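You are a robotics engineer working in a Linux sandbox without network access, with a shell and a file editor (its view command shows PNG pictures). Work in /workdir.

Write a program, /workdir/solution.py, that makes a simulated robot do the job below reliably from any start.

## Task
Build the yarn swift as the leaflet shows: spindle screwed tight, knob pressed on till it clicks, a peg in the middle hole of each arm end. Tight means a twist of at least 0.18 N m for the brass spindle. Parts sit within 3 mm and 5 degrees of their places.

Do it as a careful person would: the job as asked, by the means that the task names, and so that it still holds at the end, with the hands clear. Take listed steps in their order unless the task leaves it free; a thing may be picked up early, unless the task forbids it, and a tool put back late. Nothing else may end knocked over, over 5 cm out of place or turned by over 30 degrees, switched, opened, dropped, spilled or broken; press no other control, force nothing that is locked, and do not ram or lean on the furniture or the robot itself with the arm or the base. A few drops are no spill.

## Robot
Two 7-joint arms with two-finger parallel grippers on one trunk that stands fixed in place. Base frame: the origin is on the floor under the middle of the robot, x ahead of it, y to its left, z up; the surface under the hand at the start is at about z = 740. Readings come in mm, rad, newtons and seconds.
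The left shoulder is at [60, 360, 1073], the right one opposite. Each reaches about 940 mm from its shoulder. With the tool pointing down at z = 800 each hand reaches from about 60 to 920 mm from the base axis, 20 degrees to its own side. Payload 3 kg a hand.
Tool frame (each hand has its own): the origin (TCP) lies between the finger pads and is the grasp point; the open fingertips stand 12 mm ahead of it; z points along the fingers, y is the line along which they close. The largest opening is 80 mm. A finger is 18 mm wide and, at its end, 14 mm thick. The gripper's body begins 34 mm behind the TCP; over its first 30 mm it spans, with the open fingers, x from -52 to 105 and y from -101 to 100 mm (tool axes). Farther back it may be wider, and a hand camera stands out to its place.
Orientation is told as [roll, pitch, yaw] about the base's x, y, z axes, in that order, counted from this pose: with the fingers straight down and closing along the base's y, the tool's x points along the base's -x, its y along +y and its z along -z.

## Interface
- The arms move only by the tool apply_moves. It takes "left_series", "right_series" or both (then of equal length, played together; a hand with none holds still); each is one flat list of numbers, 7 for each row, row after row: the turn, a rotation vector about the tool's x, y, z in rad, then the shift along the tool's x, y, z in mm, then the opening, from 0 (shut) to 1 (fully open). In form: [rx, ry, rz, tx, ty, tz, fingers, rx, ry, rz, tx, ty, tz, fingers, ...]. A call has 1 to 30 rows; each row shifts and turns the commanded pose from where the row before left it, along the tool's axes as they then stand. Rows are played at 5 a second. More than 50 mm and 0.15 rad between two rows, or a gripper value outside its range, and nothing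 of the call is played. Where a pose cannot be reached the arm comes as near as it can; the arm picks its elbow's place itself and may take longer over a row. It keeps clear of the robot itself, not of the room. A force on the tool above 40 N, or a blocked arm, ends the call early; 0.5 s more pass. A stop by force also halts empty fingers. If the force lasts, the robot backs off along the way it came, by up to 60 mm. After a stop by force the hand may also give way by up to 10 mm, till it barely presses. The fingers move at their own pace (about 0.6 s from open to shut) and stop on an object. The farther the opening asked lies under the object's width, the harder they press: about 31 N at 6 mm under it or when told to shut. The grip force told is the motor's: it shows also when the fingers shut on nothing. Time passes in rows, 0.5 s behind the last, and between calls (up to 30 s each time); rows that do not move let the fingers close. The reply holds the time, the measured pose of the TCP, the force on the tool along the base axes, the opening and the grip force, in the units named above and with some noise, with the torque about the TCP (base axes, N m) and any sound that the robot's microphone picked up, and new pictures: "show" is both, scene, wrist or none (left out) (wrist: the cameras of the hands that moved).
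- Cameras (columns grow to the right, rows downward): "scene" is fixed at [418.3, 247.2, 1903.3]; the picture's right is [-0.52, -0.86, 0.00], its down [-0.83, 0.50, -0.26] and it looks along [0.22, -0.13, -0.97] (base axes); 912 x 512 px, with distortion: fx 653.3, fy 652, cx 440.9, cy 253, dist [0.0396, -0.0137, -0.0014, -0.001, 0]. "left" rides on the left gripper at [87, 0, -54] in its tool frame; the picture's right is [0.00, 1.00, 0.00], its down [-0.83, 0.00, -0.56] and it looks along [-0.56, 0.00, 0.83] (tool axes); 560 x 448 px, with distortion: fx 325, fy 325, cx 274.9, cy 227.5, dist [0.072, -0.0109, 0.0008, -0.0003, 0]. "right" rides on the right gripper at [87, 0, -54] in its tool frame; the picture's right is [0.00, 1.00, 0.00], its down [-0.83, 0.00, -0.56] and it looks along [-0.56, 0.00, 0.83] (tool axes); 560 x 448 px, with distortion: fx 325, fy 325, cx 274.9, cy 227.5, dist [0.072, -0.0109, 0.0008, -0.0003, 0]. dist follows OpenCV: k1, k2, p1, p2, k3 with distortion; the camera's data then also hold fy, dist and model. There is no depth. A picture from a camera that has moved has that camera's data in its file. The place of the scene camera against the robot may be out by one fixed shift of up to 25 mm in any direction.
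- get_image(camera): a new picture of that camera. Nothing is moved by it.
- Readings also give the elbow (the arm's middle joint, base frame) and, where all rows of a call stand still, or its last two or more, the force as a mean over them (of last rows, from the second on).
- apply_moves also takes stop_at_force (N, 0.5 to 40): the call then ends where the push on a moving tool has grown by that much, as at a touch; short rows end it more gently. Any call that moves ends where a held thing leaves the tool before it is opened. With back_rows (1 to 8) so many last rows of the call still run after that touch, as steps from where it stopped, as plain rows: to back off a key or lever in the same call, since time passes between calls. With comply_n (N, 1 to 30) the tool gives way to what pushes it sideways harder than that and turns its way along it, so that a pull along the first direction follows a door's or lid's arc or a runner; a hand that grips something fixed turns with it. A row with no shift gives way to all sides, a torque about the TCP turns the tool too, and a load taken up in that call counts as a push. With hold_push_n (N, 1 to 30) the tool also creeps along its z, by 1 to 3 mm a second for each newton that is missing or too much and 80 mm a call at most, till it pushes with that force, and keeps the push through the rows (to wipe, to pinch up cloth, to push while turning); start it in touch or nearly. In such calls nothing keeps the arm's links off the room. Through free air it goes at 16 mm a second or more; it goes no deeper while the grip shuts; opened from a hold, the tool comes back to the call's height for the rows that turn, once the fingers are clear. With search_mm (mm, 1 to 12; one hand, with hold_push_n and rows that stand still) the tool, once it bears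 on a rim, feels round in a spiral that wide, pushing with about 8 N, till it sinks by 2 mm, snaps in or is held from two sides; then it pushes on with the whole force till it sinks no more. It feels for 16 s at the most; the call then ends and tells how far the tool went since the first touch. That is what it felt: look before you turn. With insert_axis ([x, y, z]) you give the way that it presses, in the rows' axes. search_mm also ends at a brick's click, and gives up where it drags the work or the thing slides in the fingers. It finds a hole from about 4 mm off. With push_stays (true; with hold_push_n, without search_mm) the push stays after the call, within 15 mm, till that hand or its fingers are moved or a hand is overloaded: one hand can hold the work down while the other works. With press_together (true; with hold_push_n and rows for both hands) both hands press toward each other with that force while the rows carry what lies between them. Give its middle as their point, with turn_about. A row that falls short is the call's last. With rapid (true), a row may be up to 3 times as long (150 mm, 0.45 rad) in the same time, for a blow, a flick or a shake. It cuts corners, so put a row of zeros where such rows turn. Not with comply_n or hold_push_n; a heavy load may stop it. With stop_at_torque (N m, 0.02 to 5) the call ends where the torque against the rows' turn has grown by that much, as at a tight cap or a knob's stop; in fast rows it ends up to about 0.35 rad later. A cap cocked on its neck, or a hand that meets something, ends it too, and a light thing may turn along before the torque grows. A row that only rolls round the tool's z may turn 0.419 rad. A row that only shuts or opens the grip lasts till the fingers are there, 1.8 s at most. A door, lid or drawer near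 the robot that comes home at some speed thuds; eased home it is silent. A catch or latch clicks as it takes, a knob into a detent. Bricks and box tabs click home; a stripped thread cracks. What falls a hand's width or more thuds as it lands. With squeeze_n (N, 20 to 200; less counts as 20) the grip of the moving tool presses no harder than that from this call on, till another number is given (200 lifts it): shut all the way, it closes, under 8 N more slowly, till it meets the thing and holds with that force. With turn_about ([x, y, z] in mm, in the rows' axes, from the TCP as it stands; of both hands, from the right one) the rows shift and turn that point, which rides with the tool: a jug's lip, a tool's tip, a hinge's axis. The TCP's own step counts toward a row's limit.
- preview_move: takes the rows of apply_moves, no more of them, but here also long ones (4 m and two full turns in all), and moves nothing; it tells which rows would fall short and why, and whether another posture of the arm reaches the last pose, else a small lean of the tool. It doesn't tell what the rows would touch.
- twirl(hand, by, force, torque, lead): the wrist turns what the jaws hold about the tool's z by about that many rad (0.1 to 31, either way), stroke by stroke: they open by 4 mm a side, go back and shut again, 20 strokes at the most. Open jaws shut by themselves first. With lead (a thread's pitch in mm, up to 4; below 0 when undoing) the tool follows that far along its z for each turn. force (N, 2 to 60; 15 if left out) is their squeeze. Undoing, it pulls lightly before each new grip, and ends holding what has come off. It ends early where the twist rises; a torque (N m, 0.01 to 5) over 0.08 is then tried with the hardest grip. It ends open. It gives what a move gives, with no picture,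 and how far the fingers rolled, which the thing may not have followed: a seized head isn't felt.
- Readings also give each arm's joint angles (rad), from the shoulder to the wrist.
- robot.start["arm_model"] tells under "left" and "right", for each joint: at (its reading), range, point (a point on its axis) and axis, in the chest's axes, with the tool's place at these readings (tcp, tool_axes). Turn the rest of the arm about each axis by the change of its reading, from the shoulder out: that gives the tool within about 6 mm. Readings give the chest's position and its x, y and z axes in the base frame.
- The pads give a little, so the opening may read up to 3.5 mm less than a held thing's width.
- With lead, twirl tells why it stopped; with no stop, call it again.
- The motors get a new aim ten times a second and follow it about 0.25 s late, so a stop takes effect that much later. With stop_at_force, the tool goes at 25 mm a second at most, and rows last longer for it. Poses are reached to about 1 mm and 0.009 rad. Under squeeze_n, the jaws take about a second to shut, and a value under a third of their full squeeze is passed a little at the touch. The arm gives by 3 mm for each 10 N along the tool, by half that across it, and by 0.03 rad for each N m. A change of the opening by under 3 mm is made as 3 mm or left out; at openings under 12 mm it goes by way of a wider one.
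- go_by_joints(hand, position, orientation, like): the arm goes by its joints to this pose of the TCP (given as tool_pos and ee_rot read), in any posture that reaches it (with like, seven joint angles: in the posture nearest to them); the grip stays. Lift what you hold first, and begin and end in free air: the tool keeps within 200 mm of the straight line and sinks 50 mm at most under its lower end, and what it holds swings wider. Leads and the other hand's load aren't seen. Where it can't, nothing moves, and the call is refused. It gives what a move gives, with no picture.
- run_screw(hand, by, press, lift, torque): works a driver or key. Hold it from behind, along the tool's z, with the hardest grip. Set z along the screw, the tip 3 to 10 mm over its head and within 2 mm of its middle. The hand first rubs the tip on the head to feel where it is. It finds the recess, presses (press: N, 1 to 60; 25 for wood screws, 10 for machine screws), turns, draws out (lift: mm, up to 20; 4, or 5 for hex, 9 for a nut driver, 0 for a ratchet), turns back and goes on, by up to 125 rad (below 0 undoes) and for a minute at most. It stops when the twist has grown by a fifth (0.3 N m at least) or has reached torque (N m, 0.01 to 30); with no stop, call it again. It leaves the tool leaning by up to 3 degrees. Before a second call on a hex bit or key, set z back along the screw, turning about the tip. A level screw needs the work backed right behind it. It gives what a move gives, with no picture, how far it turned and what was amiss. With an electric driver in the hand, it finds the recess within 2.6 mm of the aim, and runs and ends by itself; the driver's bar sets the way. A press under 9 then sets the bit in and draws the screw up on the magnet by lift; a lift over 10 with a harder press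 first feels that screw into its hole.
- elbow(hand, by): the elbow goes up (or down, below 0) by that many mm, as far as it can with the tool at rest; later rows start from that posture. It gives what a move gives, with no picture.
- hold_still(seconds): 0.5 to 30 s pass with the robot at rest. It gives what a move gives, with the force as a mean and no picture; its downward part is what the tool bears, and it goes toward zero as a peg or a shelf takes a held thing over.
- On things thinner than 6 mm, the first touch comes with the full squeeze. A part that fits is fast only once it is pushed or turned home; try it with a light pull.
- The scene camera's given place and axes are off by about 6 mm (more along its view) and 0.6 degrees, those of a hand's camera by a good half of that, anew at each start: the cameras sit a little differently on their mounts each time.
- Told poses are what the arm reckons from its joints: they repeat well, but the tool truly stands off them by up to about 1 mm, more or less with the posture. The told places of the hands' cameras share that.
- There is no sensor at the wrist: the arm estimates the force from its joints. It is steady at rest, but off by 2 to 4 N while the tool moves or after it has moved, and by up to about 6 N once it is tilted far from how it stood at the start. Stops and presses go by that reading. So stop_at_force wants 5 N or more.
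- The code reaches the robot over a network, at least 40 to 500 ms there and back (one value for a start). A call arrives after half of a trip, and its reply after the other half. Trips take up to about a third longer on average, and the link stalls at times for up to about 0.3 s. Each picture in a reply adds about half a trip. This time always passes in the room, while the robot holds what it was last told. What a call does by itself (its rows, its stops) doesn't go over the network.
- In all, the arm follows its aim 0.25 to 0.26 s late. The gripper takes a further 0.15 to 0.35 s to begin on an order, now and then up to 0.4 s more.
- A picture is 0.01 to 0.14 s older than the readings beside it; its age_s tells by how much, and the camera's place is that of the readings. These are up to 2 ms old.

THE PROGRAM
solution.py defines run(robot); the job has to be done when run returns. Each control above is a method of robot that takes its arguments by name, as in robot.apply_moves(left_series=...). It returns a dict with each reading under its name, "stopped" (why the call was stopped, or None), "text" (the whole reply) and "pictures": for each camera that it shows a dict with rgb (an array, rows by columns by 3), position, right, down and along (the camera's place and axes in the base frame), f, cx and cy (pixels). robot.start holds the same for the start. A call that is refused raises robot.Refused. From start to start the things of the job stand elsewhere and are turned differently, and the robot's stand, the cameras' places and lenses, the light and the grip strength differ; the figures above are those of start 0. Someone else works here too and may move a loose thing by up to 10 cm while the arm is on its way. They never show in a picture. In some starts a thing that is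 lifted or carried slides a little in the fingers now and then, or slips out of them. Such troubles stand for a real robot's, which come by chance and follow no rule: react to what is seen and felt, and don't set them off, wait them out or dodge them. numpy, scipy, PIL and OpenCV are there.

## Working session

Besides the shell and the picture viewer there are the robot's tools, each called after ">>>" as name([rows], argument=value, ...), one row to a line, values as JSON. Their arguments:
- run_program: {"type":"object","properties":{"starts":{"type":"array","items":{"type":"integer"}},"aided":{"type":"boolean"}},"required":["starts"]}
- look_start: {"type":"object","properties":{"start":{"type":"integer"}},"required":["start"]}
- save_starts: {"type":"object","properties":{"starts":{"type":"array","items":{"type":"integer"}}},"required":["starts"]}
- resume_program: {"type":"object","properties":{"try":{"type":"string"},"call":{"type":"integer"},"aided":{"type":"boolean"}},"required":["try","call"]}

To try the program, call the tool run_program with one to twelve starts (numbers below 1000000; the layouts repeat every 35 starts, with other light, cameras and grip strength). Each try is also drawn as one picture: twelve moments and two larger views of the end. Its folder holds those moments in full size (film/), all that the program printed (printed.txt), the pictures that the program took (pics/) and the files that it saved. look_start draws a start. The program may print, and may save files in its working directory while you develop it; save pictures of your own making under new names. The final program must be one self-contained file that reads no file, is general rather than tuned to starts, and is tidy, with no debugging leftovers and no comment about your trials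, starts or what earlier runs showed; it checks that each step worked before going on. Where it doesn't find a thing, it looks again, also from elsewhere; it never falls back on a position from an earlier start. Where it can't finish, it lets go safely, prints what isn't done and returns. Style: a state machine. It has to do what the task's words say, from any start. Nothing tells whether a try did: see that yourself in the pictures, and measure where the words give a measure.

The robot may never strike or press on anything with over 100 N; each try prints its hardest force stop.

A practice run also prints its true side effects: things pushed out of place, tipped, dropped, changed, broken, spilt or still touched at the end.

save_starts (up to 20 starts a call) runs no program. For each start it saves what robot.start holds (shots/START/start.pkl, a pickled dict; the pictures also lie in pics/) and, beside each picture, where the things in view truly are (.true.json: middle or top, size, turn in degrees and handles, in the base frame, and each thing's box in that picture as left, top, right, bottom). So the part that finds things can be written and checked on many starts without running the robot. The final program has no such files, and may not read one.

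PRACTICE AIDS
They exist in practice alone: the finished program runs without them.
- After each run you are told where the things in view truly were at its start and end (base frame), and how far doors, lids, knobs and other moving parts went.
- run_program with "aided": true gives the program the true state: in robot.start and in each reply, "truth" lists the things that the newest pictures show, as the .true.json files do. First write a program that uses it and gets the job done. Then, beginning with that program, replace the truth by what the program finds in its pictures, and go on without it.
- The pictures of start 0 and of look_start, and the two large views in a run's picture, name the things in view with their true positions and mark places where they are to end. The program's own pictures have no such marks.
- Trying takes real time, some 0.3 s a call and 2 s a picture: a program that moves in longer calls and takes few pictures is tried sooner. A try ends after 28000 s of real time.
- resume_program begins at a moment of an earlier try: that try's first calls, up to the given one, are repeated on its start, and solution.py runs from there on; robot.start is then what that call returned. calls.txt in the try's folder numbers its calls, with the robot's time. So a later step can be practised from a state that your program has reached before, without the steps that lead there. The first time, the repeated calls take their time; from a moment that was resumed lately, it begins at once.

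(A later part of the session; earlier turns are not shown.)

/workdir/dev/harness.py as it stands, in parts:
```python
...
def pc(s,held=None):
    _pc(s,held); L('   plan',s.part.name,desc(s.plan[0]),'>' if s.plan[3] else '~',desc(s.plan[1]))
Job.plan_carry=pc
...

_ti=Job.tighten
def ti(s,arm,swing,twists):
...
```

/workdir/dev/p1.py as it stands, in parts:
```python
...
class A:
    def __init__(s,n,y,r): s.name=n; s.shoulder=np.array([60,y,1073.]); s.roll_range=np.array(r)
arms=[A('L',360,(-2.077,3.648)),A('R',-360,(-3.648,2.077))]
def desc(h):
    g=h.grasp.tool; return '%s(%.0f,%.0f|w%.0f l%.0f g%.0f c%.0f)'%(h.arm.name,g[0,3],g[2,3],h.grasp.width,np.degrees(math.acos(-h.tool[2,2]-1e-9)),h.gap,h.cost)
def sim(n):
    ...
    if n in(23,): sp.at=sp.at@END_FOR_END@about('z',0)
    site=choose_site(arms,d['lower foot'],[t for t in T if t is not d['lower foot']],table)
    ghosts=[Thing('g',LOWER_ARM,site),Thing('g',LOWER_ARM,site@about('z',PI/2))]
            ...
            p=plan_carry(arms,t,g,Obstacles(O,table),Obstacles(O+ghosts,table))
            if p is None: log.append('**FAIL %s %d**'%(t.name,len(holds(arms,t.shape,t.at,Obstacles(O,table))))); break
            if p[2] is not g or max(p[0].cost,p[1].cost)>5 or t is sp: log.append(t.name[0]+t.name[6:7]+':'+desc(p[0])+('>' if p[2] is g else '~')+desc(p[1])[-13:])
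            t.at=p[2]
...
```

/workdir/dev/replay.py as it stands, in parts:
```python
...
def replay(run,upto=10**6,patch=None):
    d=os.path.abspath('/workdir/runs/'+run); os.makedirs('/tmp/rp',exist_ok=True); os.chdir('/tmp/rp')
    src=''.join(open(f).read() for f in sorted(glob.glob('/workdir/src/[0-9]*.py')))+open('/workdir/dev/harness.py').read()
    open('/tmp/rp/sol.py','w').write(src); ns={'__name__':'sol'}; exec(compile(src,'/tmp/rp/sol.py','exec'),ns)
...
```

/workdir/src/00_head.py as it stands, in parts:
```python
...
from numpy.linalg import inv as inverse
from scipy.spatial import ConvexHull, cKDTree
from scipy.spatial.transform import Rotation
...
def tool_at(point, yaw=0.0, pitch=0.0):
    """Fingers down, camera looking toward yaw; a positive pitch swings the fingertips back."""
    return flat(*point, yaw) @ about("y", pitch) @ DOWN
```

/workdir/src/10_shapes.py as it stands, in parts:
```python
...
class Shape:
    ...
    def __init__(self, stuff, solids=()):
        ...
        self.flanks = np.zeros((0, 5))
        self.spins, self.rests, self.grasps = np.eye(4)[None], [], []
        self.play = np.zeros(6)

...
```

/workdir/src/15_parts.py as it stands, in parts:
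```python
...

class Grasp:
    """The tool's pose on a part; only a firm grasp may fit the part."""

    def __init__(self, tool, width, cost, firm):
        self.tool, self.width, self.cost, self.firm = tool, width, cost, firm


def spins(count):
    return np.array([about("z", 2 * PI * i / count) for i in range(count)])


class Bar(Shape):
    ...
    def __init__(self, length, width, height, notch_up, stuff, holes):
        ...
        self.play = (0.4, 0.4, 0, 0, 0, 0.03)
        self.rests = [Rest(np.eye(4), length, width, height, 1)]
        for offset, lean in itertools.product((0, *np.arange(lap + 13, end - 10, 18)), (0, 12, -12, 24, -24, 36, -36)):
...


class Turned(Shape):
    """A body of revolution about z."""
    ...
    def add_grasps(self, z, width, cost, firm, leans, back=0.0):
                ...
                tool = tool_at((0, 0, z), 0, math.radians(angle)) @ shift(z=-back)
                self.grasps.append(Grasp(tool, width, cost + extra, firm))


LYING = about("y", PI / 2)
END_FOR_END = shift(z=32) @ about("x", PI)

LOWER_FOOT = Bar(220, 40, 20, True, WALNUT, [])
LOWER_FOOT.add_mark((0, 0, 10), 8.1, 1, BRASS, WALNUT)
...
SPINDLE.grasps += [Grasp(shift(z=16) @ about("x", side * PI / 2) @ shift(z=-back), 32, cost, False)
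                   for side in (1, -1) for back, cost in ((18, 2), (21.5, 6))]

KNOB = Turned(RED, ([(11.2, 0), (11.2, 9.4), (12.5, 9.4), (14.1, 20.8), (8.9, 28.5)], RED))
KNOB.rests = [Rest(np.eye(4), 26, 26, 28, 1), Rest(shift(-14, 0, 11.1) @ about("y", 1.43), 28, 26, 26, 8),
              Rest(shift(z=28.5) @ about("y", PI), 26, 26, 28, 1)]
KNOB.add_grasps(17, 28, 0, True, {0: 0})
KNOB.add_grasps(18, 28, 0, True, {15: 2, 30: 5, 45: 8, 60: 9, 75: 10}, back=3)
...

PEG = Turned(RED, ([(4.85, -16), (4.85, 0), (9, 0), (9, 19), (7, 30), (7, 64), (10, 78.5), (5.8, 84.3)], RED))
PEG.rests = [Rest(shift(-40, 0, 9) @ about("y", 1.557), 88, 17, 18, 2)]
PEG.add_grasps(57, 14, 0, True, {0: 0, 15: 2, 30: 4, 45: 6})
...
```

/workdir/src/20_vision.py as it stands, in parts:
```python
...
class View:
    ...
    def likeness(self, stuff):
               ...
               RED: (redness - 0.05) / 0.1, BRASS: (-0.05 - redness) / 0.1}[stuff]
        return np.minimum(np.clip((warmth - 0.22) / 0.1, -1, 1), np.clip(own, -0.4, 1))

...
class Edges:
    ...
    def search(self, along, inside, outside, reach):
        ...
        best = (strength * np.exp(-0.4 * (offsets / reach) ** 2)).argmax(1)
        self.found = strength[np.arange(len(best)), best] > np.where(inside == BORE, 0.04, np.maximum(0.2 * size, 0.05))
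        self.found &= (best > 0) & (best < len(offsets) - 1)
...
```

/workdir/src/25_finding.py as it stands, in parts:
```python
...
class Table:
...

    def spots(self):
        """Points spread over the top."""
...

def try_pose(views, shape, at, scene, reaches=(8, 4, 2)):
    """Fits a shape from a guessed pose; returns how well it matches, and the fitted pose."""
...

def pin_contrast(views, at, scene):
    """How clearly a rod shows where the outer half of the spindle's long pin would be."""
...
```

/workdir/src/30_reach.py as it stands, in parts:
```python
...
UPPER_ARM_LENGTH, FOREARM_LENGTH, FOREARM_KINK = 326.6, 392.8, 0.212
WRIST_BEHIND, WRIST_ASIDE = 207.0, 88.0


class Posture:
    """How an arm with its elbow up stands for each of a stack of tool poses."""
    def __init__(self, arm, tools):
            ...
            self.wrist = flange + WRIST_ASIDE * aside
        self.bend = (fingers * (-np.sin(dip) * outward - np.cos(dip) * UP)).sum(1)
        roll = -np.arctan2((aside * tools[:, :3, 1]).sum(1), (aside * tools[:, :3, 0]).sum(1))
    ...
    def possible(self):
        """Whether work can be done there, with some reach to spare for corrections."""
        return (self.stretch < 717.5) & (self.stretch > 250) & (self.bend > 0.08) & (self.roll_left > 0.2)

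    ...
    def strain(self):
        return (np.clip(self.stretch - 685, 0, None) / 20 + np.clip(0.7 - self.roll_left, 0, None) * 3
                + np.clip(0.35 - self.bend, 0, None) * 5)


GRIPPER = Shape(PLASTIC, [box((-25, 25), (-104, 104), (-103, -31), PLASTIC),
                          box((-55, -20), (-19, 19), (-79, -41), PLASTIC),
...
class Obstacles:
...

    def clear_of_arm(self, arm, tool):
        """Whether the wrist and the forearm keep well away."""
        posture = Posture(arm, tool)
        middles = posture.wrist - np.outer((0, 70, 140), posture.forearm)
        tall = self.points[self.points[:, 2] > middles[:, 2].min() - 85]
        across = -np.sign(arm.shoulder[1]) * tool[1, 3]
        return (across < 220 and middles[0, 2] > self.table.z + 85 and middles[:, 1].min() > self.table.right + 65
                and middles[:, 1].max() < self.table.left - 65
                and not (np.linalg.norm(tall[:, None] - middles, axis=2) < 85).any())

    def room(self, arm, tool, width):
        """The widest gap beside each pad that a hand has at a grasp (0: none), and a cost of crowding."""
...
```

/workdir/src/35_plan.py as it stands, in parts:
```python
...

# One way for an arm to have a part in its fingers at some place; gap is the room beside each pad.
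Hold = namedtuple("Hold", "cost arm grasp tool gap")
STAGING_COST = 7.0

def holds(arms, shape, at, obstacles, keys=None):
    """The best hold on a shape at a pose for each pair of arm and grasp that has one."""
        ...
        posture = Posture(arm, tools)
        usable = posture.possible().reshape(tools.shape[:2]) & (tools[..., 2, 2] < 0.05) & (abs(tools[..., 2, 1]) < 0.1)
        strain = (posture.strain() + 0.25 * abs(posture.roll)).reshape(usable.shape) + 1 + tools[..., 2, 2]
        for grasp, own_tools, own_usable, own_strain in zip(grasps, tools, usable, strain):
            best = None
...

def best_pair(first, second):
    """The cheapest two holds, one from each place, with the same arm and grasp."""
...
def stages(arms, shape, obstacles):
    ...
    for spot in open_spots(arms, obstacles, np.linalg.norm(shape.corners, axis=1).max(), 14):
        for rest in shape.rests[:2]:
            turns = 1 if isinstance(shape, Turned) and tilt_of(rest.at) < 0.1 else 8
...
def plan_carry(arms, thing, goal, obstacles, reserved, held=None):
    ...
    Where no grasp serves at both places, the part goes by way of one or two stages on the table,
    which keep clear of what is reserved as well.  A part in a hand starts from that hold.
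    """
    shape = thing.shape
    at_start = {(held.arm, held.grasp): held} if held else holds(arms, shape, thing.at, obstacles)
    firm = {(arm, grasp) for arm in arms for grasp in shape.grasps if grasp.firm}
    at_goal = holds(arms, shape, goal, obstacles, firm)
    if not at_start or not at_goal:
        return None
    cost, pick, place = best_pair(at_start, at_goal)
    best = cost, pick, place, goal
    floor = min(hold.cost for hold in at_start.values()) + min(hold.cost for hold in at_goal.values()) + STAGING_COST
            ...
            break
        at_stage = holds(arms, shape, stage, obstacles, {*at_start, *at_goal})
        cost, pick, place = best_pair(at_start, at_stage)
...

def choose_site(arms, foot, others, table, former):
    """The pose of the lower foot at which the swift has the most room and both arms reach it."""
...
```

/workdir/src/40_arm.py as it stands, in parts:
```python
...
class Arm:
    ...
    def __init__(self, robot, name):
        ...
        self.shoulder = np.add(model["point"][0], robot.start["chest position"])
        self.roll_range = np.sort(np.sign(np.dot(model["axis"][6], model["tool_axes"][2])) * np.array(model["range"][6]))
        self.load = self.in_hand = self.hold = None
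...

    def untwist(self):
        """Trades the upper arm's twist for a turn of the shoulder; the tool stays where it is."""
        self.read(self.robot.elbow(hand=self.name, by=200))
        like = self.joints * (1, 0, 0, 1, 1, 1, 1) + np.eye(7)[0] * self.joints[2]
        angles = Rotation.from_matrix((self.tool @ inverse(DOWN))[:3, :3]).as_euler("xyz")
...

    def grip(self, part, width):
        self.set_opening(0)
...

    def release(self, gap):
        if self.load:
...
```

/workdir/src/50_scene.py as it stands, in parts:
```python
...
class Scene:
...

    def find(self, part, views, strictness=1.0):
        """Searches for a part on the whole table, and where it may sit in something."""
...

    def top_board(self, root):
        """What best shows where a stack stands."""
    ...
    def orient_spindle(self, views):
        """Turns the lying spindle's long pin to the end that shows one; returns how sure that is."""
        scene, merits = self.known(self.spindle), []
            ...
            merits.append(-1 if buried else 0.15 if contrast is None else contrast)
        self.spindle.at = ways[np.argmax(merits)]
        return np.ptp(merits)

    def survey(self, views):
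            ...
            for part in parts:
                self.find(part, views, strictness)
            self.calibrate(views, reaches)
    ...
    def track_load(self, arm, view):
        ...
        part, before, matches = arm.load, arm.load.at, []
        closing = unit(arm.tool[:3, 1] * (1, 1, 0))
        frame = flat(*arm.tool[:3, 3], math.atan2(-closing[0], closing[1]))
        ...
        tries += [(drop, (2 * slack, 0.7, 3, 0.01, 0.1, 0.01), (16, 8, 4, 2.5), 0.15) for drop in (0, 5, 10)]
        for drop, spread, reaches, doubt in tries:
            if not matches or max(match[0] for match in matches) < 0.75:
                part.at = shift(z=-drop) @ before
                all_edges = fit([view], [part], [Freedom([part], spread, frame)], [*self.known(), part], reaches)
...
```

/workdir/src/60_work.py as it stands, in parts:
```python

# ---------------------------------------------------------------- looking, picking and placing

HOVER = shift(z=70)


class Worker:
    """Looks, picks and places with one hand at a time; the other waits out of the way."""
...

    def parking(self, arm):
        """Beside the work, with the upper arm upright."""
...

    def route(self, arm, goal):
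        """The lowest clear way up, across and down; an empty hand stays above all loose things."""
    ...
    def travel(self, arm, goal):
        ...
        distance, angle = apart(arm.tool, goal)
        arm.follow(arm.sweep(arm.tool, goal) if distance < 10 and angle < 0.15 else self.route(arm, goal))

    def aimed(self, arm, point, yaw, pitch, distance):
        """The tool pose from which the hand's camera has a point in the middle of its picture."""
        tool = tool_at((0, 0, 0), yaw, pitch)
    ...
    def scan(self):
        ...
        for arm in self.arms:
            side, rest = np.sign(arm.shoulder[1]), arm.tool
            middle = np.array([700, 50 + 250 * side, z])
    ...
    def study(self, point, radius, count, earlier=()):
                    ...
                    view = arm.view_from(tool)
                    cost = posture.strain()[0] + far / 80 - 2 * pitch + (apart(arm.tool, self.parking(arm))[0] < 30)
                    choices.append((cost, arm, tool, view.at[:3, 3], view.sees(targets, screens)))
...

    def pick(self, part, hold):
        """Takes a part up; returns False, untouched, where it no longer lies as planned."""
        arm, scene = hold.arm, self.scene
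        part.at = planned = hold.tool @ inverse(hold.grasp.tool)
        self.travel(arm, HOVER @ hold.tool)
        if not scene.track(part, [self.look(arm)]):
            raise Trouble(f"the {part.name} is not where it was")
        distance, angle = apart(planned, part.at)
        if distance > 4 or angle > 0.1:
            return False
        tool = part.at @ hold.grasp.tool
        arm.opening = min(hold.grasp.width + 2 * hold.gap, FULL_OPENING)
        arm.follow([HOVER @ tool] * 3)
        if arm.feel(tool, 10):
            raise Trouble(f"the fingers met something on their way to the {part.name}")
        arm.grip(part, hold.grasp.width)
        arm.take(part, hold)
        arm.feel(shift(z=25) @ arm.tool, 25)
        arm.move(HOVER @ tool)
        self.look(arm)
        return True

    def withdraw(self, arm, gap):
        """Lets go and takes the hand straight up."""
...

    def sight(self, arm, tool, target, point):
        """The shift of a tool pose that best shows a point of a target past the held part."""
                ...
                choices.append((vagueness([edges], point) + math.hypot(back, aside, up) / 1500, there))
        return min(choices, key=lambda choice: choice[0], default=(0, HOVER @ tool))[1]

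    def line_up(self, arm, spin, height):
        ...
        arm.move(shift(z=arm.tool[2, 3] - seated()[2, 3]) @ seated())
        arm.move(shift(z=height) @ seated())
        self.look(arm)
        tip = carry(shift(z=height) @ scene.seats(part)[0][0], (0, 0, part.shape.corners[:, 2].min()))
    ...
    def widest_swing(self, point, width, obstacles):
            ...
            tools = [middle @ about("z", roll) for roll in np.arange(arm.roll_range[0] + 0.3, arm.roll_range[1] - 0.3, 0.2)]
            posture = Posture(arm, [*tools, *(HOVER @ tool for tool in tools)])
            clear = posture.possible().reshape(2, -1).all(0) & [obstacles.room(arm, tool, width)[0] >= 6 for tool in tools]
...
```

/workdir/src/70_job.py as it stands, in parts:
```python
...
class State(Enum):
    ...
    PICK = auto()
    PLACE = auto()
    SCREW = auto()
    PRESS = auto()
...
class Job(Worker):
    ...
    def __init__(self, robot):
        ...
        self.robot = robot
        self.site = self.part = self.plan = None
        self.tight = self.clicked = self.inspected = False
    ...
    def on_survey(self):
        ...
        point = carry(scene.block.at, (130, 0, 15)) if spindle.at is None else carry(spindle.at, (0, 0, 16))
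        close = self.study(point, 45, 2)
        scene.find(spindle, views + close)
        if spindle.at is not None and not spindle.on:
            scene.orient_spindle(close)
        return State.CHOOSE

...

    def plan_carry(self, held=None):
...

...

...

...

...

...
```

```bash
cd /workdir && cp -r src /tmp/src_026 && python - <<'EOF'
import re
def sub(f,a,b,n=1):
    p='/workdir/src/'+f; s=open(p).read(); assert s.count(a)>=1,(f,a); assert n!=1 or s.count(a)==1,(f,a,s.count(a)); open(p,'w').write(s.replace(a,b))
open('/workdir/dev/ed.py','w').write('''def sub(f,a,b,n=1):
    p='/workdir/src/'+f; s=open(p).read(); assert s.count(a)>=1,(f,a); assert n!=1 or s.count(a)==1,(f,a,s.count(a)); open(p,'w').write(s.replace(a,b))
def between(f,a,z,b):
    p='/workdir/src/'+f; s=open(p).read(); assert s.count(a)==1,(f,a,s.count(a)); i=s.index(a); j=s.index(z,i+1) if z else len(s); open(p,'w').write(s[:i]+b+s[j:])
''')
EOF
cd dev && python - <<'EOF'
from ed import *
sub('00_head.py','from scipy.spatial import ConvexHull','from scipy.optimize import linprog\nfrom scipy.spatial import ConvexHull')
sub('00_head.py','''    return flat(*point, yaw) @ about("y", pitch) @ DOWN
''','''    return flat(*point, yaw) @ about("y", pitch) @ DOWN


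def way_up(tools):
    """The steepest direction that runs along the pads."""
    return unit(UP - tools[..., 2:3, 1] * tools[..., :3, 1])


def raised(tools, height=70.0):
    """Tool poses drawn back upward along their pads; by default to where the hand hovers."""
    out = np.array(tools)
    out[..., :3, 3] += height * way_up(out)
    return out
''')
# parts
between('15_parts.py','class Grasp:','def spins(','''class Grasp:
    """The tool's pose on a part; only a firm grasp may fit the part.

    A grasp of an overturned bar comes from so many quarter turns round the bar's length.
    """

    def __init__(self, tool, width, cost, firm, quarters=0):
        self.tool, self.width, self.cost, self.firm, self.quarters = tool, width, cost, firm, quarters


''')
between('15_parts.py','        self.rests = [Rest(np.eye(4), length, width, height, 1)]','class Turned','''        for quarters in (0, 1, 2, -1):
            across, up = (height, width) if quarters % 2 else (width, height)
            lying = shift(z=up / 2) @ about("x", quarters * PI / 2) @ shift(z=-half)
            self.rests.append(Rest(lying, length, across, up, 1))
            offsets = [*np.arange(lap + 13, end - 10, 18)] + [0] * (quarters == 0)
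            for offset, lean in itertools.product(offsets, np.radians((0, 12, -12, 24, -24, 36, -36))):
                tips = 12 * math.cos(lean) + 9.5 * abs(math.sin(lean))
                for x in {offset, -offset}:
                    tool = inverse(lying) @ tool_at((x, 0, tips + 2.5), 0, lean)
                    cost = abs(offset - lap - 13) / 10 + (x < 0) * 0.5 + 7 * abs(lean)
                    self.grasps.append(Grasp(tool, across, cost, offset < lap + 35 and not quarters, quarters))


''')
# vision
sub('20_vision.py','''        return np.minimum(np.clip((warmth - 0.22) / 0.1, -1, 1), np.clip(own, -0.4, 1))''','''        if stuff == BRASS:  # bridges the highlight
            own = cv2.morphologyEx(np.where(warmth > 0.22, own, -1), cv2.MORPH_CLOSE, np.ones((15, 15), np.uint8))
        return np.minimum(np.clip((warmth - 0.22) / 0.1, -1, 1), np.clip(own, -0.4, 1))''')
sub('20_vision.py','np.maximum(0.2 * size, 0.05)','np.maximum(0.13 * size, 0.05)')
# finding
sub('25_finding.py','''    def spots(self):''','''    def parking(self, side):
        """Where the hand of the left (1) or right (-1) side waits, with its upper arm upright."""
        return tool_at((450, np.clip(432 * side, self.right + 115, self.left - 115), self.z + 215))

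    def spots(self):''')
between('25_finding.py','def try_pose(','def pin_contrast','''def try_pose(views, shape, at, scene, reaches=(8, 4, 2), leaning=False):
    """Fits a shape from a guessed pose; returns how well it matches, and the fitted pose."""
    trial = Thing("trial", shape, at)
    freedom = Freedom([trial], (30, 30, 5, 0.1, 0.1, 0.3), shift(*at[:3, 3])) if leaning else sliding(trial)
    all_edges = fit(views, [trial], [freedom], [*scene, trial], reaches)
    share = agreement(all_edges, trial)[0]
    if isinstance(shape, Bar):
        share *= 0.4 + 0.6 * agreement(all_edges, trial, within=22)[0]
    return share * np.clip(0.5 + filling(views, trial, scene), 0, 1), trial.at


def propped(shape, at, scene, table):
    """The pose in which a shape comes to rest on the things in its way; None where there are none."""
    points = np.vstack([carry(thing.at, thing.shape.skin) for thing in scene])
    if shape.gap_to(carry(inverse(at), points), 1).min() > -1.5:
        return None
    for _ in range(3):
        middle, corners = carry(at, shape.core.mean(0)), carry(at, shape.corners)
        far_below = middle - 1e4 * UP
        underside = shape.depth_along(carry(inverse(at), far_below), unit(points - far_below) @ at[:3, :3])[0]
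        lacking = np.linalg.norm(points - far_below, axis=1) - underside
        places = np.r_[points[lacking > -50], corners] - middle
        lacking = np.r_[lacking[lacking > -50], table.z - corners[:, 2]]
        lift, along_x, along_y = linprog((1, 0, 0), -np.c_[np.ones(len(places)), places[:, :2]], -lacking,
                                         bounds=((None, None), (-0.2, 0.2), (-0.2, 0.2))).x
        at = pose(middle + lift * UP, (along_y, -along_x, 0)) @ shift(*-middle) @ at
    return at


def search(views, shape, scene, table, rests, may_lean=False):
    """Looks for a shape anywhere on the table; returns matches as (score, pose), best first."""
    covers = [view.cover(scene) for view in views]
    reaches = (16, 8, 4, 2) if isinstance(shape, Turned) else (8, 4, 2)
    matches = []
    for rest in rests:
        trust = 1.0 if rest is rests[0] else 0.85
        evidence = plan_view(views, covers, shape.stuff, table.z + rest.height / 2)
        for x, y, yaw in peaks(np.where(table.inset > 0, evidence, -0.5), rest.length, rest.width, 3):
            guesses = [flat(x, y, table.z, yaw + 2 * PI * i / rest.yaws) @ rest.at for i in range(rest.yaws)]
            chosen = best_views(views, Thing("trial", shape, guesses[0]), scene, 4)
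            for guess in guesses if chosen else ():
                score, at = try_pose(chosen, shape, guess, scene, reaches)
                matches.append((trust * score, at))
                at = propped(shape, at, scene, table) if may_lean else None
                if at is not None:
                    score, at = try_pose(chosen, shape, at, scene, (16, 8, 4, 2), True)
                    matches.append((0.9 * trust * score, at))
    return sorted(matches, key=lambda match: -match[0])


''')
# reach
sub('30_reach.py','''WRIST_BEHIND, WRIST_ASIDE = 207.0, 88.0
''','''WRIST_BEHIND, WRIST_ASIDE = 207.0, 88.0
# Balls that enclose the wrist, with a margin: offsets along the forearm and along the hinge, and radius.
WRIST_BALLS = np.array([(0, 0, 72), (0, 75, 72), (-90, 85, 55), (-130, 10, 72)])
''')
sub('30_reach.py','''        self.bend = (fingers''','''        self.hinge = np.cross(fingers, aside)
        self.bend = (fingers''')
sub('30_reach.py','return (self.stretch < 717.5)','return (self.stretch < 716.5)')
sub('30_reach.py','''        return (np.clip(self.stretch - 685, 0, None) / 20 + np.clip(0.7 - self.roll_left, 0, None) * 3
                + np.clip(0.35 - self.bend, 0, None) * 5)''','''        return (np.interp(self.stretch, (685, 705, 717), (0, 1, 5)) + np.clip(0.7 - self.roll_left, 0, None) * 3
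                + np.clip(0.35 - self.bend, 0, None) * 5)''')
sub('30_reach.py','box((-25, 25), (-104, 104), (-103, -31), PLASTIC)','box((-25, 25), (-104, 104), (-140, -31), PLASTIC)')
between('30_reach.py','    def clear_of_arm','    def room','''    def clear_of_arm(self, arm, tool):
        """Whether the wrist keeps well away from all this, and from where the other hand waits."""
        posture, radii = Posture(arm, tool), WRIST_BALLS[:, 2]
        middles = posture.wrist + WRIST_BALLS[:, :2] @ np.r_[posture.forearm, posture.hinge]
        tall = self.points[self.points[:, 2] > (middles[:, 2] - radii).min()]
        other = self.table.parking(-arm.side)[:2, 3]
        gaps = (middles[:, 2] - self.table.z, middles[:, 1] - self.table.right + 15, self.table.left + 15 - middles[:, 1],
                np.linalg.norm(middles[:, :2] - other, axis=1) - 150, *np.linalg.norm(tall[:, None] - middles, axis=2))
        return -arm.side * tool[1, 3] < 220 and (gaps > radii).all()

''')
sub('40_arm.py','''        self.roll_range = np.sort''','''        self.side = np.sign(self.shoulder[1])
        self.roll_range = np.sort''')
# plan
sub('35_plan.py','''        usable = posture.possible().reshape(tools.shape[:2]) & (tools[..., 2, 2] < 0.05) & (abs(tools[..., 2, 1]) < 0.1)
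        strain = (posture.strain() + 0.25 * abs(posture.roll)).reshape(usable.shape) + 1 + tools[..., 2, 2]
''','''        cant = abs(tools[..., 2, 1])
        usable = (posture.possible() & Posture(arm, raised(tools)).possible()).reshape(cant.shape)
        usable &= (tools[..., 2, 2] < 0.05) & (cant < (0.75 if isinstance(shape, Bar) else 0.3))
        strain = (posture.strain() + 0.25 * abs(posture.roll)).reshape(cant.shape) + 1 + tools[..., 2, 2] + 10 * cant
''')
sub('35_plan.py','for rest in shape.rests[:2]:','for rest in shape.rests[:1 if isinstance(shape, Bar) else 2]:')
sub('35_plan.py','''    which keep clear of what is reserved as well.  A part in a hand starts from that hold.
''','''    which keep clear of what is reserved as well.  A part in a hand starts from that hold.
    The carry of an overturned bar has no end, for the bar has to change hands first.
''')
sub('35_plan.py','''    cost, pick, place = best_pair(at_start, at_goal)
    best = cost''','''    if all(grasp.quarters for _, grasp in at_start):
        return min(at_start.values(), key=lambda hold: hold.cost), None, None
    cost, pick, place = best_pair(at_start, at_goal)
    best = cost''')
sub('35_plan.py','''def choose_site(''','''def plan_meeting(giver, taker, others, table):
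    """Where one hand can pass an overturned bar on by a face nearer its top: its pose, the other's hold."""
    shape, quarters = giver.load.shape, giver.hold.grasp.quarters
    keys = {(taker, grasp) for grasp in shape.grasps if abs(grasp.quarters) < abs(quarters)}
    obstacles, ways = Obstacles(others, table), []
    for x, height, yaw in itertools.product((540, 620, 700), (110, 160, 210), (0, PI)):
        at = shift(x, 0, table.z + height) @ about("x", -giver.side * PI / 4) @ about("z", yaw) @ shape.rests[quarters].at
        tool = at @ inverse(giver.in_hand)
        posture, hand = Posture(giver, tool), giver.hand_at(tool)
        if posture.possible()[0] and obstacles.clearance(hand, 26) > 25 and obstacles.clear_of_arm(giver, tool):
            for hold in holds([taker], shape, at, Obstacles(others + hand[:3], table), keys).values():
                ways.append((hold.cost + posture.strain()[0] + height / 50, tool, hold))
    if not ways:
        raise Trouble(f"the hands cannot meet to turn the {giver.load.name} over")
    return min(ways, key=lambda way: way[0])[1:]


def choose_site(''')
# scene
between('50_scene.py','    def find(self, part','    def top_board','''    def find(self, part, views, strictness=1.0, as_laid_out=False):
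        """Searches for a part on the whole table, and where it may sit in something."""
        part.at = part.on = None
        scene, needed = self.known(), strictness * GOOD_MATCH[part.shape.stuff]
        rests = part.shape.rests[:1] if as_laid_out else part.shape.rests
        matches = [(score, at, None) for score, at in search(views, part.shape, scene, self.table, rests, not as_laid_out)]
        for seat, taker in self.seats(part) + self.slots(part):
            score, at = try_pose(best_views(views, Thing("trial", part.shape, seat), scene, 4), part.shape, seat, scene, (4, 2))
            if apart(seat, at)[0] < 2.5 and score > needed:
                matches.append((score + 0.15, at, taker))
        score, at, on = max(matches, key=lambda match: match[0], default=(0, None, None))
        if score > needed:
            part.at, part.on = at, on
            if part is self.spindle and not on:
                self.orient_spindle(best_views(views, part, scene, 3))

''')
sub('50_scene.py','''        """Turns the lying spindle's long pin to the end that shows one; returns how sure that is."""''','''        """Turns the lying spindle's long pin to the end that shows one."""''')
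sub('50_scene.py','''        self.spindle.at = ways[np.argmax(merits)]
        return np.ptp(merits)
''','''        self.spindle.at = ways[int(merits[1] > merits[0] + 0.02)]
''')
sub('50_scene.py','self.find(part, views, strictness)','self.find(part, views, strictness, as_laid_out=True)')
between('50_scene.py','        closing = unit(arm.tool','        for drop, spread','''        frame, up = arm.tool.copy(), way_up(arm.tool)
        frame[:3, 0], frame[:3, 2] = np.cross(frame[:3, 1], up), up
        slack, swing = (1.0, 0.1) if isinstance(part.shape, Bar) else (0.2, 0.004)
        tries = [(0, (0.5 * slack, 0.7, 0.3, 0.003, 0.004, 0.003), (5, 3, 2), 0)]
        tries += [(drop, (2 * slack, 0.7, 3, 0.005, swing, 0.01), (16, 8, 4, 2.5), 0.15) for drop in (0, 5, 10)]
''')
sub('50_scene.py','part.at = shift(z=-drop) @ before','part.at = shift(*-drop * up) @ before')
# work
sub('60_work.py','HOVER = shift(z=70)\n\n\n','')
sub('60_work.py','picking and placing\n\nclass','picking and placing\n\nclass')
between('60_work.py','    def parking(self','    def route','''    def parked(self, arm):
        return apart(arm.tool, self.scene.table.parking(arm.side))[0] < 30

    def park(self, arm):
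        """Takes an arm out of the way, and there undoes any twist of its upper arm."""
        if not self.parked(arm):
            arm.follow(self.route(arm, self.scene.table.parking(arm.side)))
        if abs(arm.joints[2]) > 0.6:
            arm.untwist()

''')
sub('60_work.py','(apart(arm.tool, self.parking(arm))[0] < 30)','self.parked(arm)')
sub('60_work.py','''else self.route(arm, goal))
''','''else self.route(arm, goal))
        if goal[2, 2] > -0.9 and goal[2, 3] < self.scene.table.z + 140 and abs(arm.joints[2]) > 0.15:
            arm.lift_elbow()
''')
sub('60_work.py','side, rest = np.sign(arm.shoulder[1]), arm.tool','side, rest = arm.side, arm.tool')
sub('40_arm.py','''    def untwist(self):
        """Trades the upper arm's twist for a turn of the shoulder; the tool stays where it is."""
        self.read(self.robot.elbow(hand=self.name, by=200))
''','''    def lift_elbow(self):
        self.read(self.robot.elbow(hand=self.name, by=200))

    def untwist(self):
        """Trades the upper arm's twist for a turn of the shoulder; the tool stays where it is."""
        self.lift_elbow()
''')
between('60_work.py','    def pick(self','    def sight','''    def pick(self, part, hold):
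        """Takes a part up; returns False, untouched, where it no longer lies as planned."""
        arm, scene = hold.arm, self.scene
        part.at = planned = hold.tool @ inverse(hold.grasp.tool)
        self.travel(arm, raised(hold.tool))
        view = self.look(arm)
        if not scene.track(part, [view]):
            raise Trouble(f"the {part.name} is not where it was")
        if part is scene.spindle and not part.on:
            scene.orient_spindle([view])
        distance, angle = apart(planned, part.at)
        if distance > 4 or angle > 0.1:
            return False
        tool = part.at @ hold.grasp.tool
        arm.reach_for(part, tool, hold.grasp.width + 2 * hold.gap)
        arm.grip(part, hold.grasp.width)
        arm.take(part, hold)
        arm.feel(shift(z=25) @ arm.tool, 25)
        arm.move(shift(z=60) @ tool)
        self.look(arm)
        return True

''')
sub('40_arm.py','''    def grip(self''','''    def reach_for(self, part, tool, opening):
        """Brings the fingers from hovering down around a part."""
        self.opening = min(opening, FULL_OPENING)
        self.follow([raised(tool)] * 3)
        if self.feel(tool, 10):
            raise Trouble(f"the fingers met something on their way to the {part.name}")

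    def grip(self''')
between('40_arm.py','    def release(self',None,'''    def withdraw(self, gap):
        """Lets go and takes the hand up."""
        start = self.tool
        if self.load:
            self.load.held, self.load = False, None
        self.set_opening(self.width + 2 * gap)
        self.feel(raised(start, 30), 15)
        self.opening = FULL_OPENING
        self.play([*self.sweep(self.tool, raised(start)), raised(start)])
''')
sub('60_work.py','default=(0, HOVER @ tool))','default=(0, raised(tool)))')
sub('60_work.py','''        arm.move(shift(z=height) @ seated())
        self.look(arm)''','''        if arm.feel(shift(z=height) @ seated(), 12):
            raise Trouble(f"the {part.name} met something on its way down")
        self.look(arm)''')
sub('60_work.py','[*tools, *(HOVER @ tool for tool in tools)]','[*tools, *raised(tools)]')
# job
sub('70_job.py','    PLACE = auto()\n','    PASS = auto()\n    PLACE = auto()\n')
sub('70_job.py','self.site = self.part = self.plan = None','self.site = self.part = None')
sub('70_job.py','''        close = self.study(point, 45, 2)
        scene.find(spindle, views + close)
        if spindle.at is not None and not spindle.on:
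            scene.orient_spindle(close)
''','''        scene.find(spindle, views + self.study(point, 45, 2), as_laid_out=True)
''')
sub('70_job.py','''        self.plan = (*plan, plan[2] is goal and part is not scene.lower_foot)
''','''        return *plan, plan[2] is goal and part is not scene.lower_foot
''')
sub('70_job.py','''    def plan_carry(self, held=None):
''','''    def plan_carry(self, held=None):
        """The part's next carry, and whether that ends in its seat."""
''')
between('70_job.py','    def on_pick','        taker = None','''    def on_pick(self):
        if not self.pick(self.part, self.plan_carry()[0]):
            return State.CHOOSE
        if self.part is self.scene.spindle:
            self.scene.turned, self.tight = 0.0, False
        return State.PLACE

    def on_pass(self):
        """Gives an overturned bar a quarter turn by passing it to the other hand."""
        part, giver = self.part, self.holder()
        taker = next(arm for arm in self.arms if arm is not giver)
        tool, hold = plan_meeting(giver, taker, self.scene.known(), self.scene.table)
        spin = inverse(tool @ giver.in_hand) @ hold.tool @ inverse(hold.grasp.tool)
        self.travel(giver, tool)
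        self.look(giver)
        tool = part.at @ spin @ hold.grasp.tool
        taker.follow(self.route(taker, raised(tool, 110)))
        taker.move(raised(tool))
        taker.reach_for(part, tool, hold.grasp.width + 2 * hold.gap)
        taker.grip(part, hold.grasp.width)
        giver.load, part.at = None, part.at @ spin
        taker.take(part, hold)
        giver.withdraw(8)
        self.park(giver)
        self.look(taker)
        return State.PLACE

    def on_place(self):
        scene, part, arm = self.scene, self.part, self.holder()
        if arm.hold.grasp.quarters:
            return State.PASS
        _, hold, end, seated = self.plan_carry(arm.hold)
        spun = hold.tool @ inverse(hold.grasp.tool)
''')
sub('70_job.py','self.withdraw(arm, hold.gap)','arm.withdraw(hold.gap)')
sub('70_job.py','self.withdraw(arm, 6)','arm.withdraw(6)')
sub('70_job.py','self.withdraw(arm, 0)','arm.withdraw(0)')
sub('70_job.py','self.withdraw(arm, 5)','arm.withdraw(5)',2)
sub('70_job.py','play = 6 if part.shape is KNOB else 4','play = {KNOB: 6, PEG: 0.5}.get(part.shape, 4)')
sub('70_job.py','self.travel(arm, HOVER @ start)','self.travel(arm, raised(start))')
sub('70_job.py','''        arm.opening = 44
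        arm.follow([HOVER @ first_pose()] * 3)
        if arm.feel(first_pose(), 10):
            raise Trouble("the fingers met something on their way to the spindle")
''','''        arm.reach_for(spindle, first_pose(), 44)
''')
sub('70_job.py','[tool, HOVER @ tool]','[tool, raised(tool)]')
sub('70_job.py','HOVER @ knob.at @ tool','raised(knob.at @ tool)')
sub('70_job.py','''        if holder:
            self.plan_carry(holder.hold)
            return State.PLACE
        return State.CHOOSE''','''        return State.PLACE if holder else State.CHOOSE''')
sub('70_job.py','f"a {part.name} is not fitted"','f"{part.name} not fitted"')
sub('70_job.py','''["the spindle is not tight"] * (not self.tight) + ["the knob has not clicked"] * (not self.clicked)''','''["spindle not tight"] * (not self.tight) + ["knob not clicked"] * (not self.clicked)''')
sub('70_job.py','"the last check was not passed"','"last check not passed"')
s=open('harness.py').read()
s=s.replace("""    _pc(s,held); L('   plan',s.part.name,desc(s.plan[0]),'>' if s.plan[3] else '~',desc(s.plan[1]))""","""    p=_pc(s,held)
    L('   plan',s.part.name,desc(p[0]),'>' if p[3] else '~',desc(p[1]) if p[1] else None); return p""")
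s=s.replace("""_ti=Job.tighten""","""_fi=Scene.find
def fi(s,part,views,*a,**k):
    _fi(s,part,views,*a,**k)
    if part.at is None: L('   find',part.name,None)
    else:
        V=best_views(views,part,s.known(part),3); L('   find',part.name,six(part.at).round(),part.on and part.on.name,'%.2f/%d'%agreement([Edges(v,part,s.known(),2) for v in V],part))
        if not k and V: overlay(V[0],s.known(),s.known(),'f%03d'%SPY.n)
Scene.find=fi
_pcn=pin_contrast
def pin_contrast(*a):
    r=_pcn(*a); L('   pin',r); return r
_ti=Job.tighten""")
open('harness.py','w').write(s)
EOF
cd .. && ./mk harness && grep -n HOVER src/*.py; cd dev && cat plot.py | head -30
```

```text
from f4 import *
COL={BEECH:(120,190,230),WALNUT:(30,60,110),RED:(30,30,220),BRASS:(0,220,255),STEEL:(255,255,255),PAPER:(230,230,230),YARN:(160,160,0),RUBBER:(0,0,0),PLASTIC:(255,0,255)}
def plot(T,table,s=0.3,box=(380,1120,-760,700),wire=()):
    x0,x1,y0,y1=box; P=lambda p:np.c_[(y1-p[:,1])*s,(x1-p[:,0])*s]
    X,Y=np.meshgrid(np.arange(x1,x0,-1/s),np.arange(y1,y0,-1/s),indexing='ij')
    im=np.where(table.inset_at(np.dstack([X,Y]))[...,None]>0,np.uint8([130,115,100]),np.uint8([40,40,40])).copy()
    for sy in (360,-360):
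        for r in (785,880): cv2.circle(im,tuple(P(np.array([[60,sy]]))[0].astype(int)),int(r*s),(90,90,90),1)
    for t in sorted(T,key=lambda t:t.at[2,3]):
        for so in t.shape.solids: cv2.fillConvexPoly(im,cv2.convexHull((P(carry(t.at,so.corners))*16).astype(np.int32)),COL[so.stuff],cv2.LINE_AA,4)
    for t in wire:
        for so in t.shape.solids: cv2.polylines(im,[cv2.convexHull((P(carry(t.at,so.corners))*16).astype(np.int32))],True,(0,255,0),1,cv2.LINE_AA,4)
    return im
if __name__=='__main__':
    ims=[]
    for n in range(35):
        T,table=layout(n,False); c=T[-1].at[:3,3]
        im=plot(T,table,0.85,(c[0]-190,c[0]+120,c[1]-155,c[1]+155)); cv2.putText(im,'%d d%.0f'%(n,math.hypot(c[0]-60,c[1]+360)),(3,18),0,0.6,(255,255,255),2); ims.append(im[:260,:260])
    mont(ims,'/tmp/a.png',7,0)
```

```bash
cd /workdir/dev && sed -i "s/s.roll_range=np.array(r)/s.roll_range=np.array(r); s.side=np.sign(y)/; s/\[t for t in T if t is not d\['lower foot'\]\],table)/[t for t in T if t is not d['lower foot']],table,None)/; s/or max(p\[0\].cost,p\[1\].cost)>5 or t is sp/or max(p[0].cost,p[1].cost)>8/" p1.py && export OMP_NUM_THREADS=1 && (python p1.py $(seq 0 2 34) > /tmp/p_a.txt 2>&1 & python p1.py $(seq 1 2 33) > /tmp/p_b.txt 2>&1; wait); sort -n /tmp/p_a.txt /tmp/p_b.txt | cut -c1-230
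```

```text
0 3s se:R(0,16|w32 l15 g6 c6)~2 l15 g10 c2) la:L(30,14|w32 l0 g10 c0)~32 l0 g10 c0) ua:L(30,14|w32 l0 g10 c0)~32 l0 g10 c0)
1 3s se:R(0,16|w32 l0 g10 c3)~2 l15 g10 c2)
2 2s **FAIL spindle 0**
3 3s **FAIL knob 0**
4 2s
5 2s
6 2s **FAIL spindle 0** **FAIL knob 0**
7 2s
8 2s se:R(4,17|w31 l15 g6 c6)~1 l15 g10 c2) k:R(1,21|w28 l30 g10 c10)>8 l30 g10 c5)
9 2s
10 2s
11 2s **FAIL spindle 0**
12 2s se:L(0,16|w32 l45 g10 c4)~2 l15 g10 c2)
13 2s se:R(-6,52|w8 l0 g10 c3)~w8 l0 g10 c3)
14 2s se:R(0,16|w28 l0 g10 c0)~28 l0 g10 c0)
15 2s
16 2s se:R(0,16|w32 l0 g10 c4)~2 l15 g10 c2) **FAIL knob 0**
17 2s se:R(0,16|w28 l0 g10 c0)~28 l0 g10 c0)
18 2s
19 2s se:R(0,16|w32 l30 g10 c2)~2 l15 g10 c2)
20 2s se:R(-4,15|w31 l15 g10 c7)~1 l15 g10 c3)
21 2s **FAIL spindle 0**
22 2s se:R(0,16|w28 l0 g10 c1)~28 l0 g10 c0)
23 2s se:R(0,16|w32 l0 g6 c7)~2 l15 g10 c2)
24 2s
25 2s
26 3s se:R(0,16|w32 l15 g10 c2)~2 l15 g10 c2)
27 2s se:R(0,16|w32 l0 g6 c8)~2 l15 g10 c2)
28 2s **FAIL spindle 0**
29 2s **FAIL lower foot 0**
30 2s
31 2s se:R(-3,49|w8 l15 g10 c2)~8 l15 g10 c1)
32 2s **FAIL spindle 0**
33 2s se:R(0,16|w32 l0 g6 c4)~2 l15 g10 c2)
34 2s se:R(0,16|w32 l0 g4 c10)~2 l15 g10 c2)
```

```bash
cd /workdir/dev && cat > p4.py <<'EOF'
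from plot import *
ims=[]
for n,name in ((2,'spindle'),(6,'spindle'),(11,'spindle'),(21,'spindle'),(28,'spindle'),(32,'spindle'),(3,'knob'),(6,'knob'),(16,'knob'),(29,'lower foot')):
    T,table=layout(n,False); c=[t for t in T if t.name==name][0].at[:3,3]
    im=plot(T,table,0.8,(c[0]-220,c[0]+130,c[1]-175,c[1]+175)); cv2.putText(im,'%d %s (%.0f,%.0f) d%.0f'%(n,name[:2],c[0],c[1],math.hypot(c[0]-60,abs(c[1])-360)),(3,18),0,0.55,(0,255,0),2); ims.append(im[:278,:278])
mont(ims,'/tmp/a.png',5,0)
EOF
python p4.py
```

```text
(no output)
```

View /tmp/a.png

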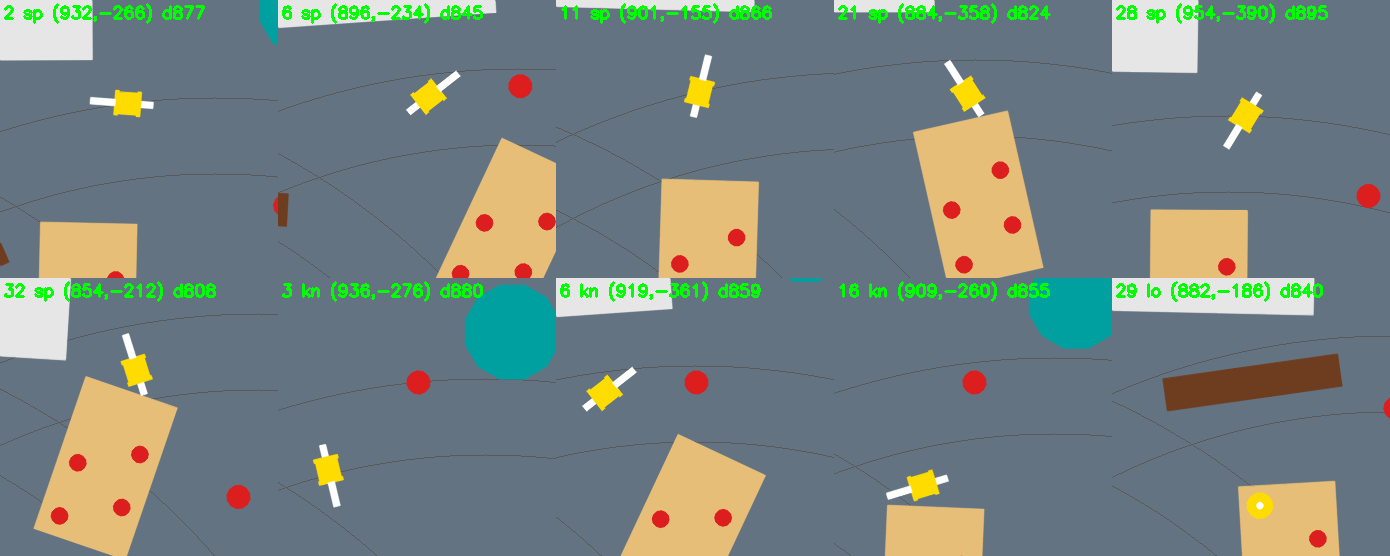

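```bash
cd /workdir/dev && python - <<'EOF'
from ed import *
sub('10_shapes.py','self.spins, self.rests, self.grasps = np.eye(4)[None], [], []','self.spins, self.rests, self.grasps, self.far_grasps = np.eye(4)[None], [], [], []')
sub('15_parts.py','''                    self.grasps.append(Grasp(tool, across, cost, offset < lap + 35 and not quarters, quarters))
''','''                    self.grasps.append(Grasp(tool, across, cost, offset < lap + 35 and not quarters, quarters))
        self.far_grasps = self.grasps
''')
sub('15_parts.py','''                self.grasps.append(Grasp(tool, width, cost + extra, firm))
''','''                self.grasps.append(Grasp(tool, width, cost + extra, firm))

    def add_far_grasps(self, z, width, leans, back):
        """Grasps with the very fingertips, at finely spaced leans."""
        self.far_grasps += [Grasp(tool_at((0, 0, z), 0, math.radians(angle)) @ shift(z=-back), width, 5, False)
                            for lean in leans for angle in {lean, -lean}]
''')
sub('15_parts.py','''                   for side in (1, -1) for back, cost in ((18, 2), (21.5, 6))]
''','''                   for side in (1, -1) for back, cost in ((18, 2), (21.5, 6))]
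SPINDLE.far_grasps = SPINDLE.grasps[-4:]
SPINDLE.add_far_grasps(16, 31.4, range(50, 131, 5), back=6)
SPINDLE.add_far_grasps(55, 7.8, range(50, 91, 5), back=7)
SPINDLE.add_far_grasps(-12, 7.6, range(90, 131, 5), back=7)
''')
sub('15_parts.py','''
PEG = Turned''','''KNOB.add_far_grasps(19.5, 28, range(5, 180, 5), back=7)

PEG = Turned''')
sub('30_reach.py','np.array([(0, 0, 72), (0, 75, 72), (-90, 85, 55), (-130, 10, 72)])','np.array([(0, 0, 66), (0, 70, 66), (-90, 85, 50), (-150, 10, 66)])')
between('35_plan.py','def holds(','def best_pair','''def holds(keys, shape, at, obstacles, askew=(0.0,)):
    """The best hold on a shape at a pose for each pair of arm and grasp that has one.

    Fingers that come askew by an angle turn the part into line as they shut.
    """
    found = {}
    skews = np.array([about("z", angle) for angle in askew])
    skew = np.repeat(np.abs(askew), len(shape.spins))
    for arm in dict.fromkeys(arm for arm, _ in keys):
        grasps = [grasp for owner, grasp in keys if owner is arm]
        square = at @ shape.spins @ np.array([grasp.tool for grasp in grasps])[:, None]
        tools = np.tile(square, (1, len(askew), 1, 1))
        tools[..., :3, :3] = np.repeat(skews, len(shape.spins), 0)[:, :3, :3] @ tools[..., :3, :3]
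        posture, cant = Posture(arm, tools), abs(tools[..., 2, 1])
        usable = (posture.possible() & Posture(arm, raised(tools)).possible()).reshape(cant.shape)
        usable &= (tools[..., 2, 2] < 0.05) & (cant < (0.75 if isinstance(shape, Bar) else 0.3))
        strain = (posture.strain() + 0.25 * abs(posture.roll)).reshape(cant.shape) + 1 + tools[..., 2, 2] + 10 * (cant + skew)
        for g, grasp in enumerate(grasps):
            best = None
            for i in sorted(np.flatnonzero(usable[g]), key=strain[g].__getitem__):
                cost = grasp.cost + strain[g, i]
                if best and best.cost <= cost:
                    break
                gap, crowding = obstacles.room(arm, tools[g, i], grasp.width + 35 * skew[i])
                if gap and (not best or cost + crowding < best.cost):
                    spun = at @ shape.spins[i % len(shape.spins)]
                    best = Hold(cost + crowding, arm, grasp, tools[g, i], spun, gap + 17.5 * skew[i])
            if best:
                found[arm, grasp] = best
    return found


''')
sub('35_plan.py','''# One way for an arm to have a part in its fingers at some place; gap is the room beside each pad.
Hold = namedtuple("Hold", "cost arm grasp tool gap")''','''# One way for an arm to have a part in its fingers: the poses of tool and part, and the room beside each pad.
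Hold = namedtuple("Hold", "cost arm grasp tool at gap")''')
sub('35_plan.py','''    at_start = {(held.arm, held.grasp): held} if held else holds(arms, shape, thing.at, obstacles)
    firm = {(arm, grasp) for arm in arms for grasp in shape.grasps if grasp.firm}
    at_goal = holds(arms, shape, goal, obstacles, firm)
''','''    keys = list(itertools.product(arms, shape.grasps))
    at_start = {(held.arm, held.grasp): held} if held else holds(keys, shape, thing.at, obstacles)
    if not at_start:
        at_start = holds(list(itertools.product(arms, shape.far_grasps)), shape, thing.at, obstacles, np.arange(-4, 5) / 10)
    at_goal = holds([key for key in keys if key[1].firm], shape, goal, obstacles)
''')
sub('35_plan.py','holds(arms, shape, stage, obstacles, {*at_start, *at_goal})','holds([*at_start | at_goal], shape, stage, obstacles)')
sub('35_plan.py','keys = {(taker, grasp) for grasp in shape.grasps if abs(grasp.quarters) < abs(quarters)}','keys = [(taker, grasp) for grasp in shape.grasps if abs(grasp.quarters) < abs(quarters)]')
sub('35_plan.py','holds([taker], shape, at, Obstacles(others + hand[:3], table), keys)','holds(keys, shape, at, Obstacles(others + hand[:3], table))')
s=open('p1.py').read()
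s=s.replace("len(holds(arms,t.shape,t.at,Obstacles(O,table)))","len(holds(list(itertools.product(arms,t.shape.far_grasps)),t.shape,t.at,Obstacles(O,table),np.arange(-4,5)/10))")
s=s.replace("l%.0f g%.0f c%.0f)'%(","l%.0f g%.0f c%.0f s%.0f)'%(").replace("h.gap,h.cost)","h.gap,h.cost,Posture(h.arm,h.tool).stretch[0])").replace("+desc(p[1])[-13:]","")
open('p1.py','w').write(s)
EOF
OMP_NUM_THREADS=1 python p1.py 2 3 6 11 16 21 28 29 32 0 34
```

```text
2 2s se:R(0,16|w32 l30 g14 c9 s712)~
3 3s k:R(4,25|w28 l40 g10 c9 s711)~
6 4s se:R(0,16|w32 l45 g14 c6 s700)~ k:R(3,26|w28 l25 g10 c8 s706)~
11 2s se:R(7,-14|w8 l20 g15 c13 s716)~
16 3s se:R(0,16|w32 l0 g10 c4 s658)~ k:R(3,26|w28 l25 g10 c7 s703)~
21 2s se:R(6,14|w31 l20 g17 c13 s699)~
28 2s se:R(-7,57|w8 l20 g10 c10 s715)~
29 2s **FAIL lower foot 0**
32 3s se:R(6,14|w31 l15 g13 c11 s699)~
0 3s se:R(0,16|w32 l15 g6 c6 s706)~ la:L(30,14|w32 l0 g10 c0 s615)~ ua:L(30,14|w32 l0 g10 c0 s691)~
34 3s se:R(0,16|w32 l0 g4 c10 s714)~
```

```bash
cd /workdir && cat > dev/h2.py <<'EOF'

def run(robot):
    L_,R_=[Arm(robot,h) for h in HANDS]
    arm=R_
    for yaw,pitch,z in ((0,0,850),(0,-0.35,850),(0,-0.6,850),(PI+0.4,0.35,850),(0.5,-0.35,850),(1.4,0,880),(0,-0.7,940)):
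        t=tool_at((700,-300,z+100),yaw,pitch)
        if Posture(arm,t).roll_left[0]<0.1: t=tool_at((700,-300,z+100),PI-0.1,pitch)
        arm.move(t); out=[]
        x=next(x for x in range(700,990) if Posture(arm,shift(x-700,0,-100)@t).stretch[0]>706)
        arm.move(shift(x-700,0,-100)@t)
        for k in range(1,9):
            g=shift(x-700+2*k,0,-100)@t; s=arm.play([g])
            out.append('%.1f:%.2f,%.1f%s'%(Posture(arm,g).stretch[0],arm.joints[3],apart(arm.tool,g)[0],'!' if s else ''))
        print(round(yaw,1),pitch,'q3 %.2f'%arm.joints[2],*out[1:])
        arm.move(t)
EOF
./mk h2
```

```text
(no output)
```

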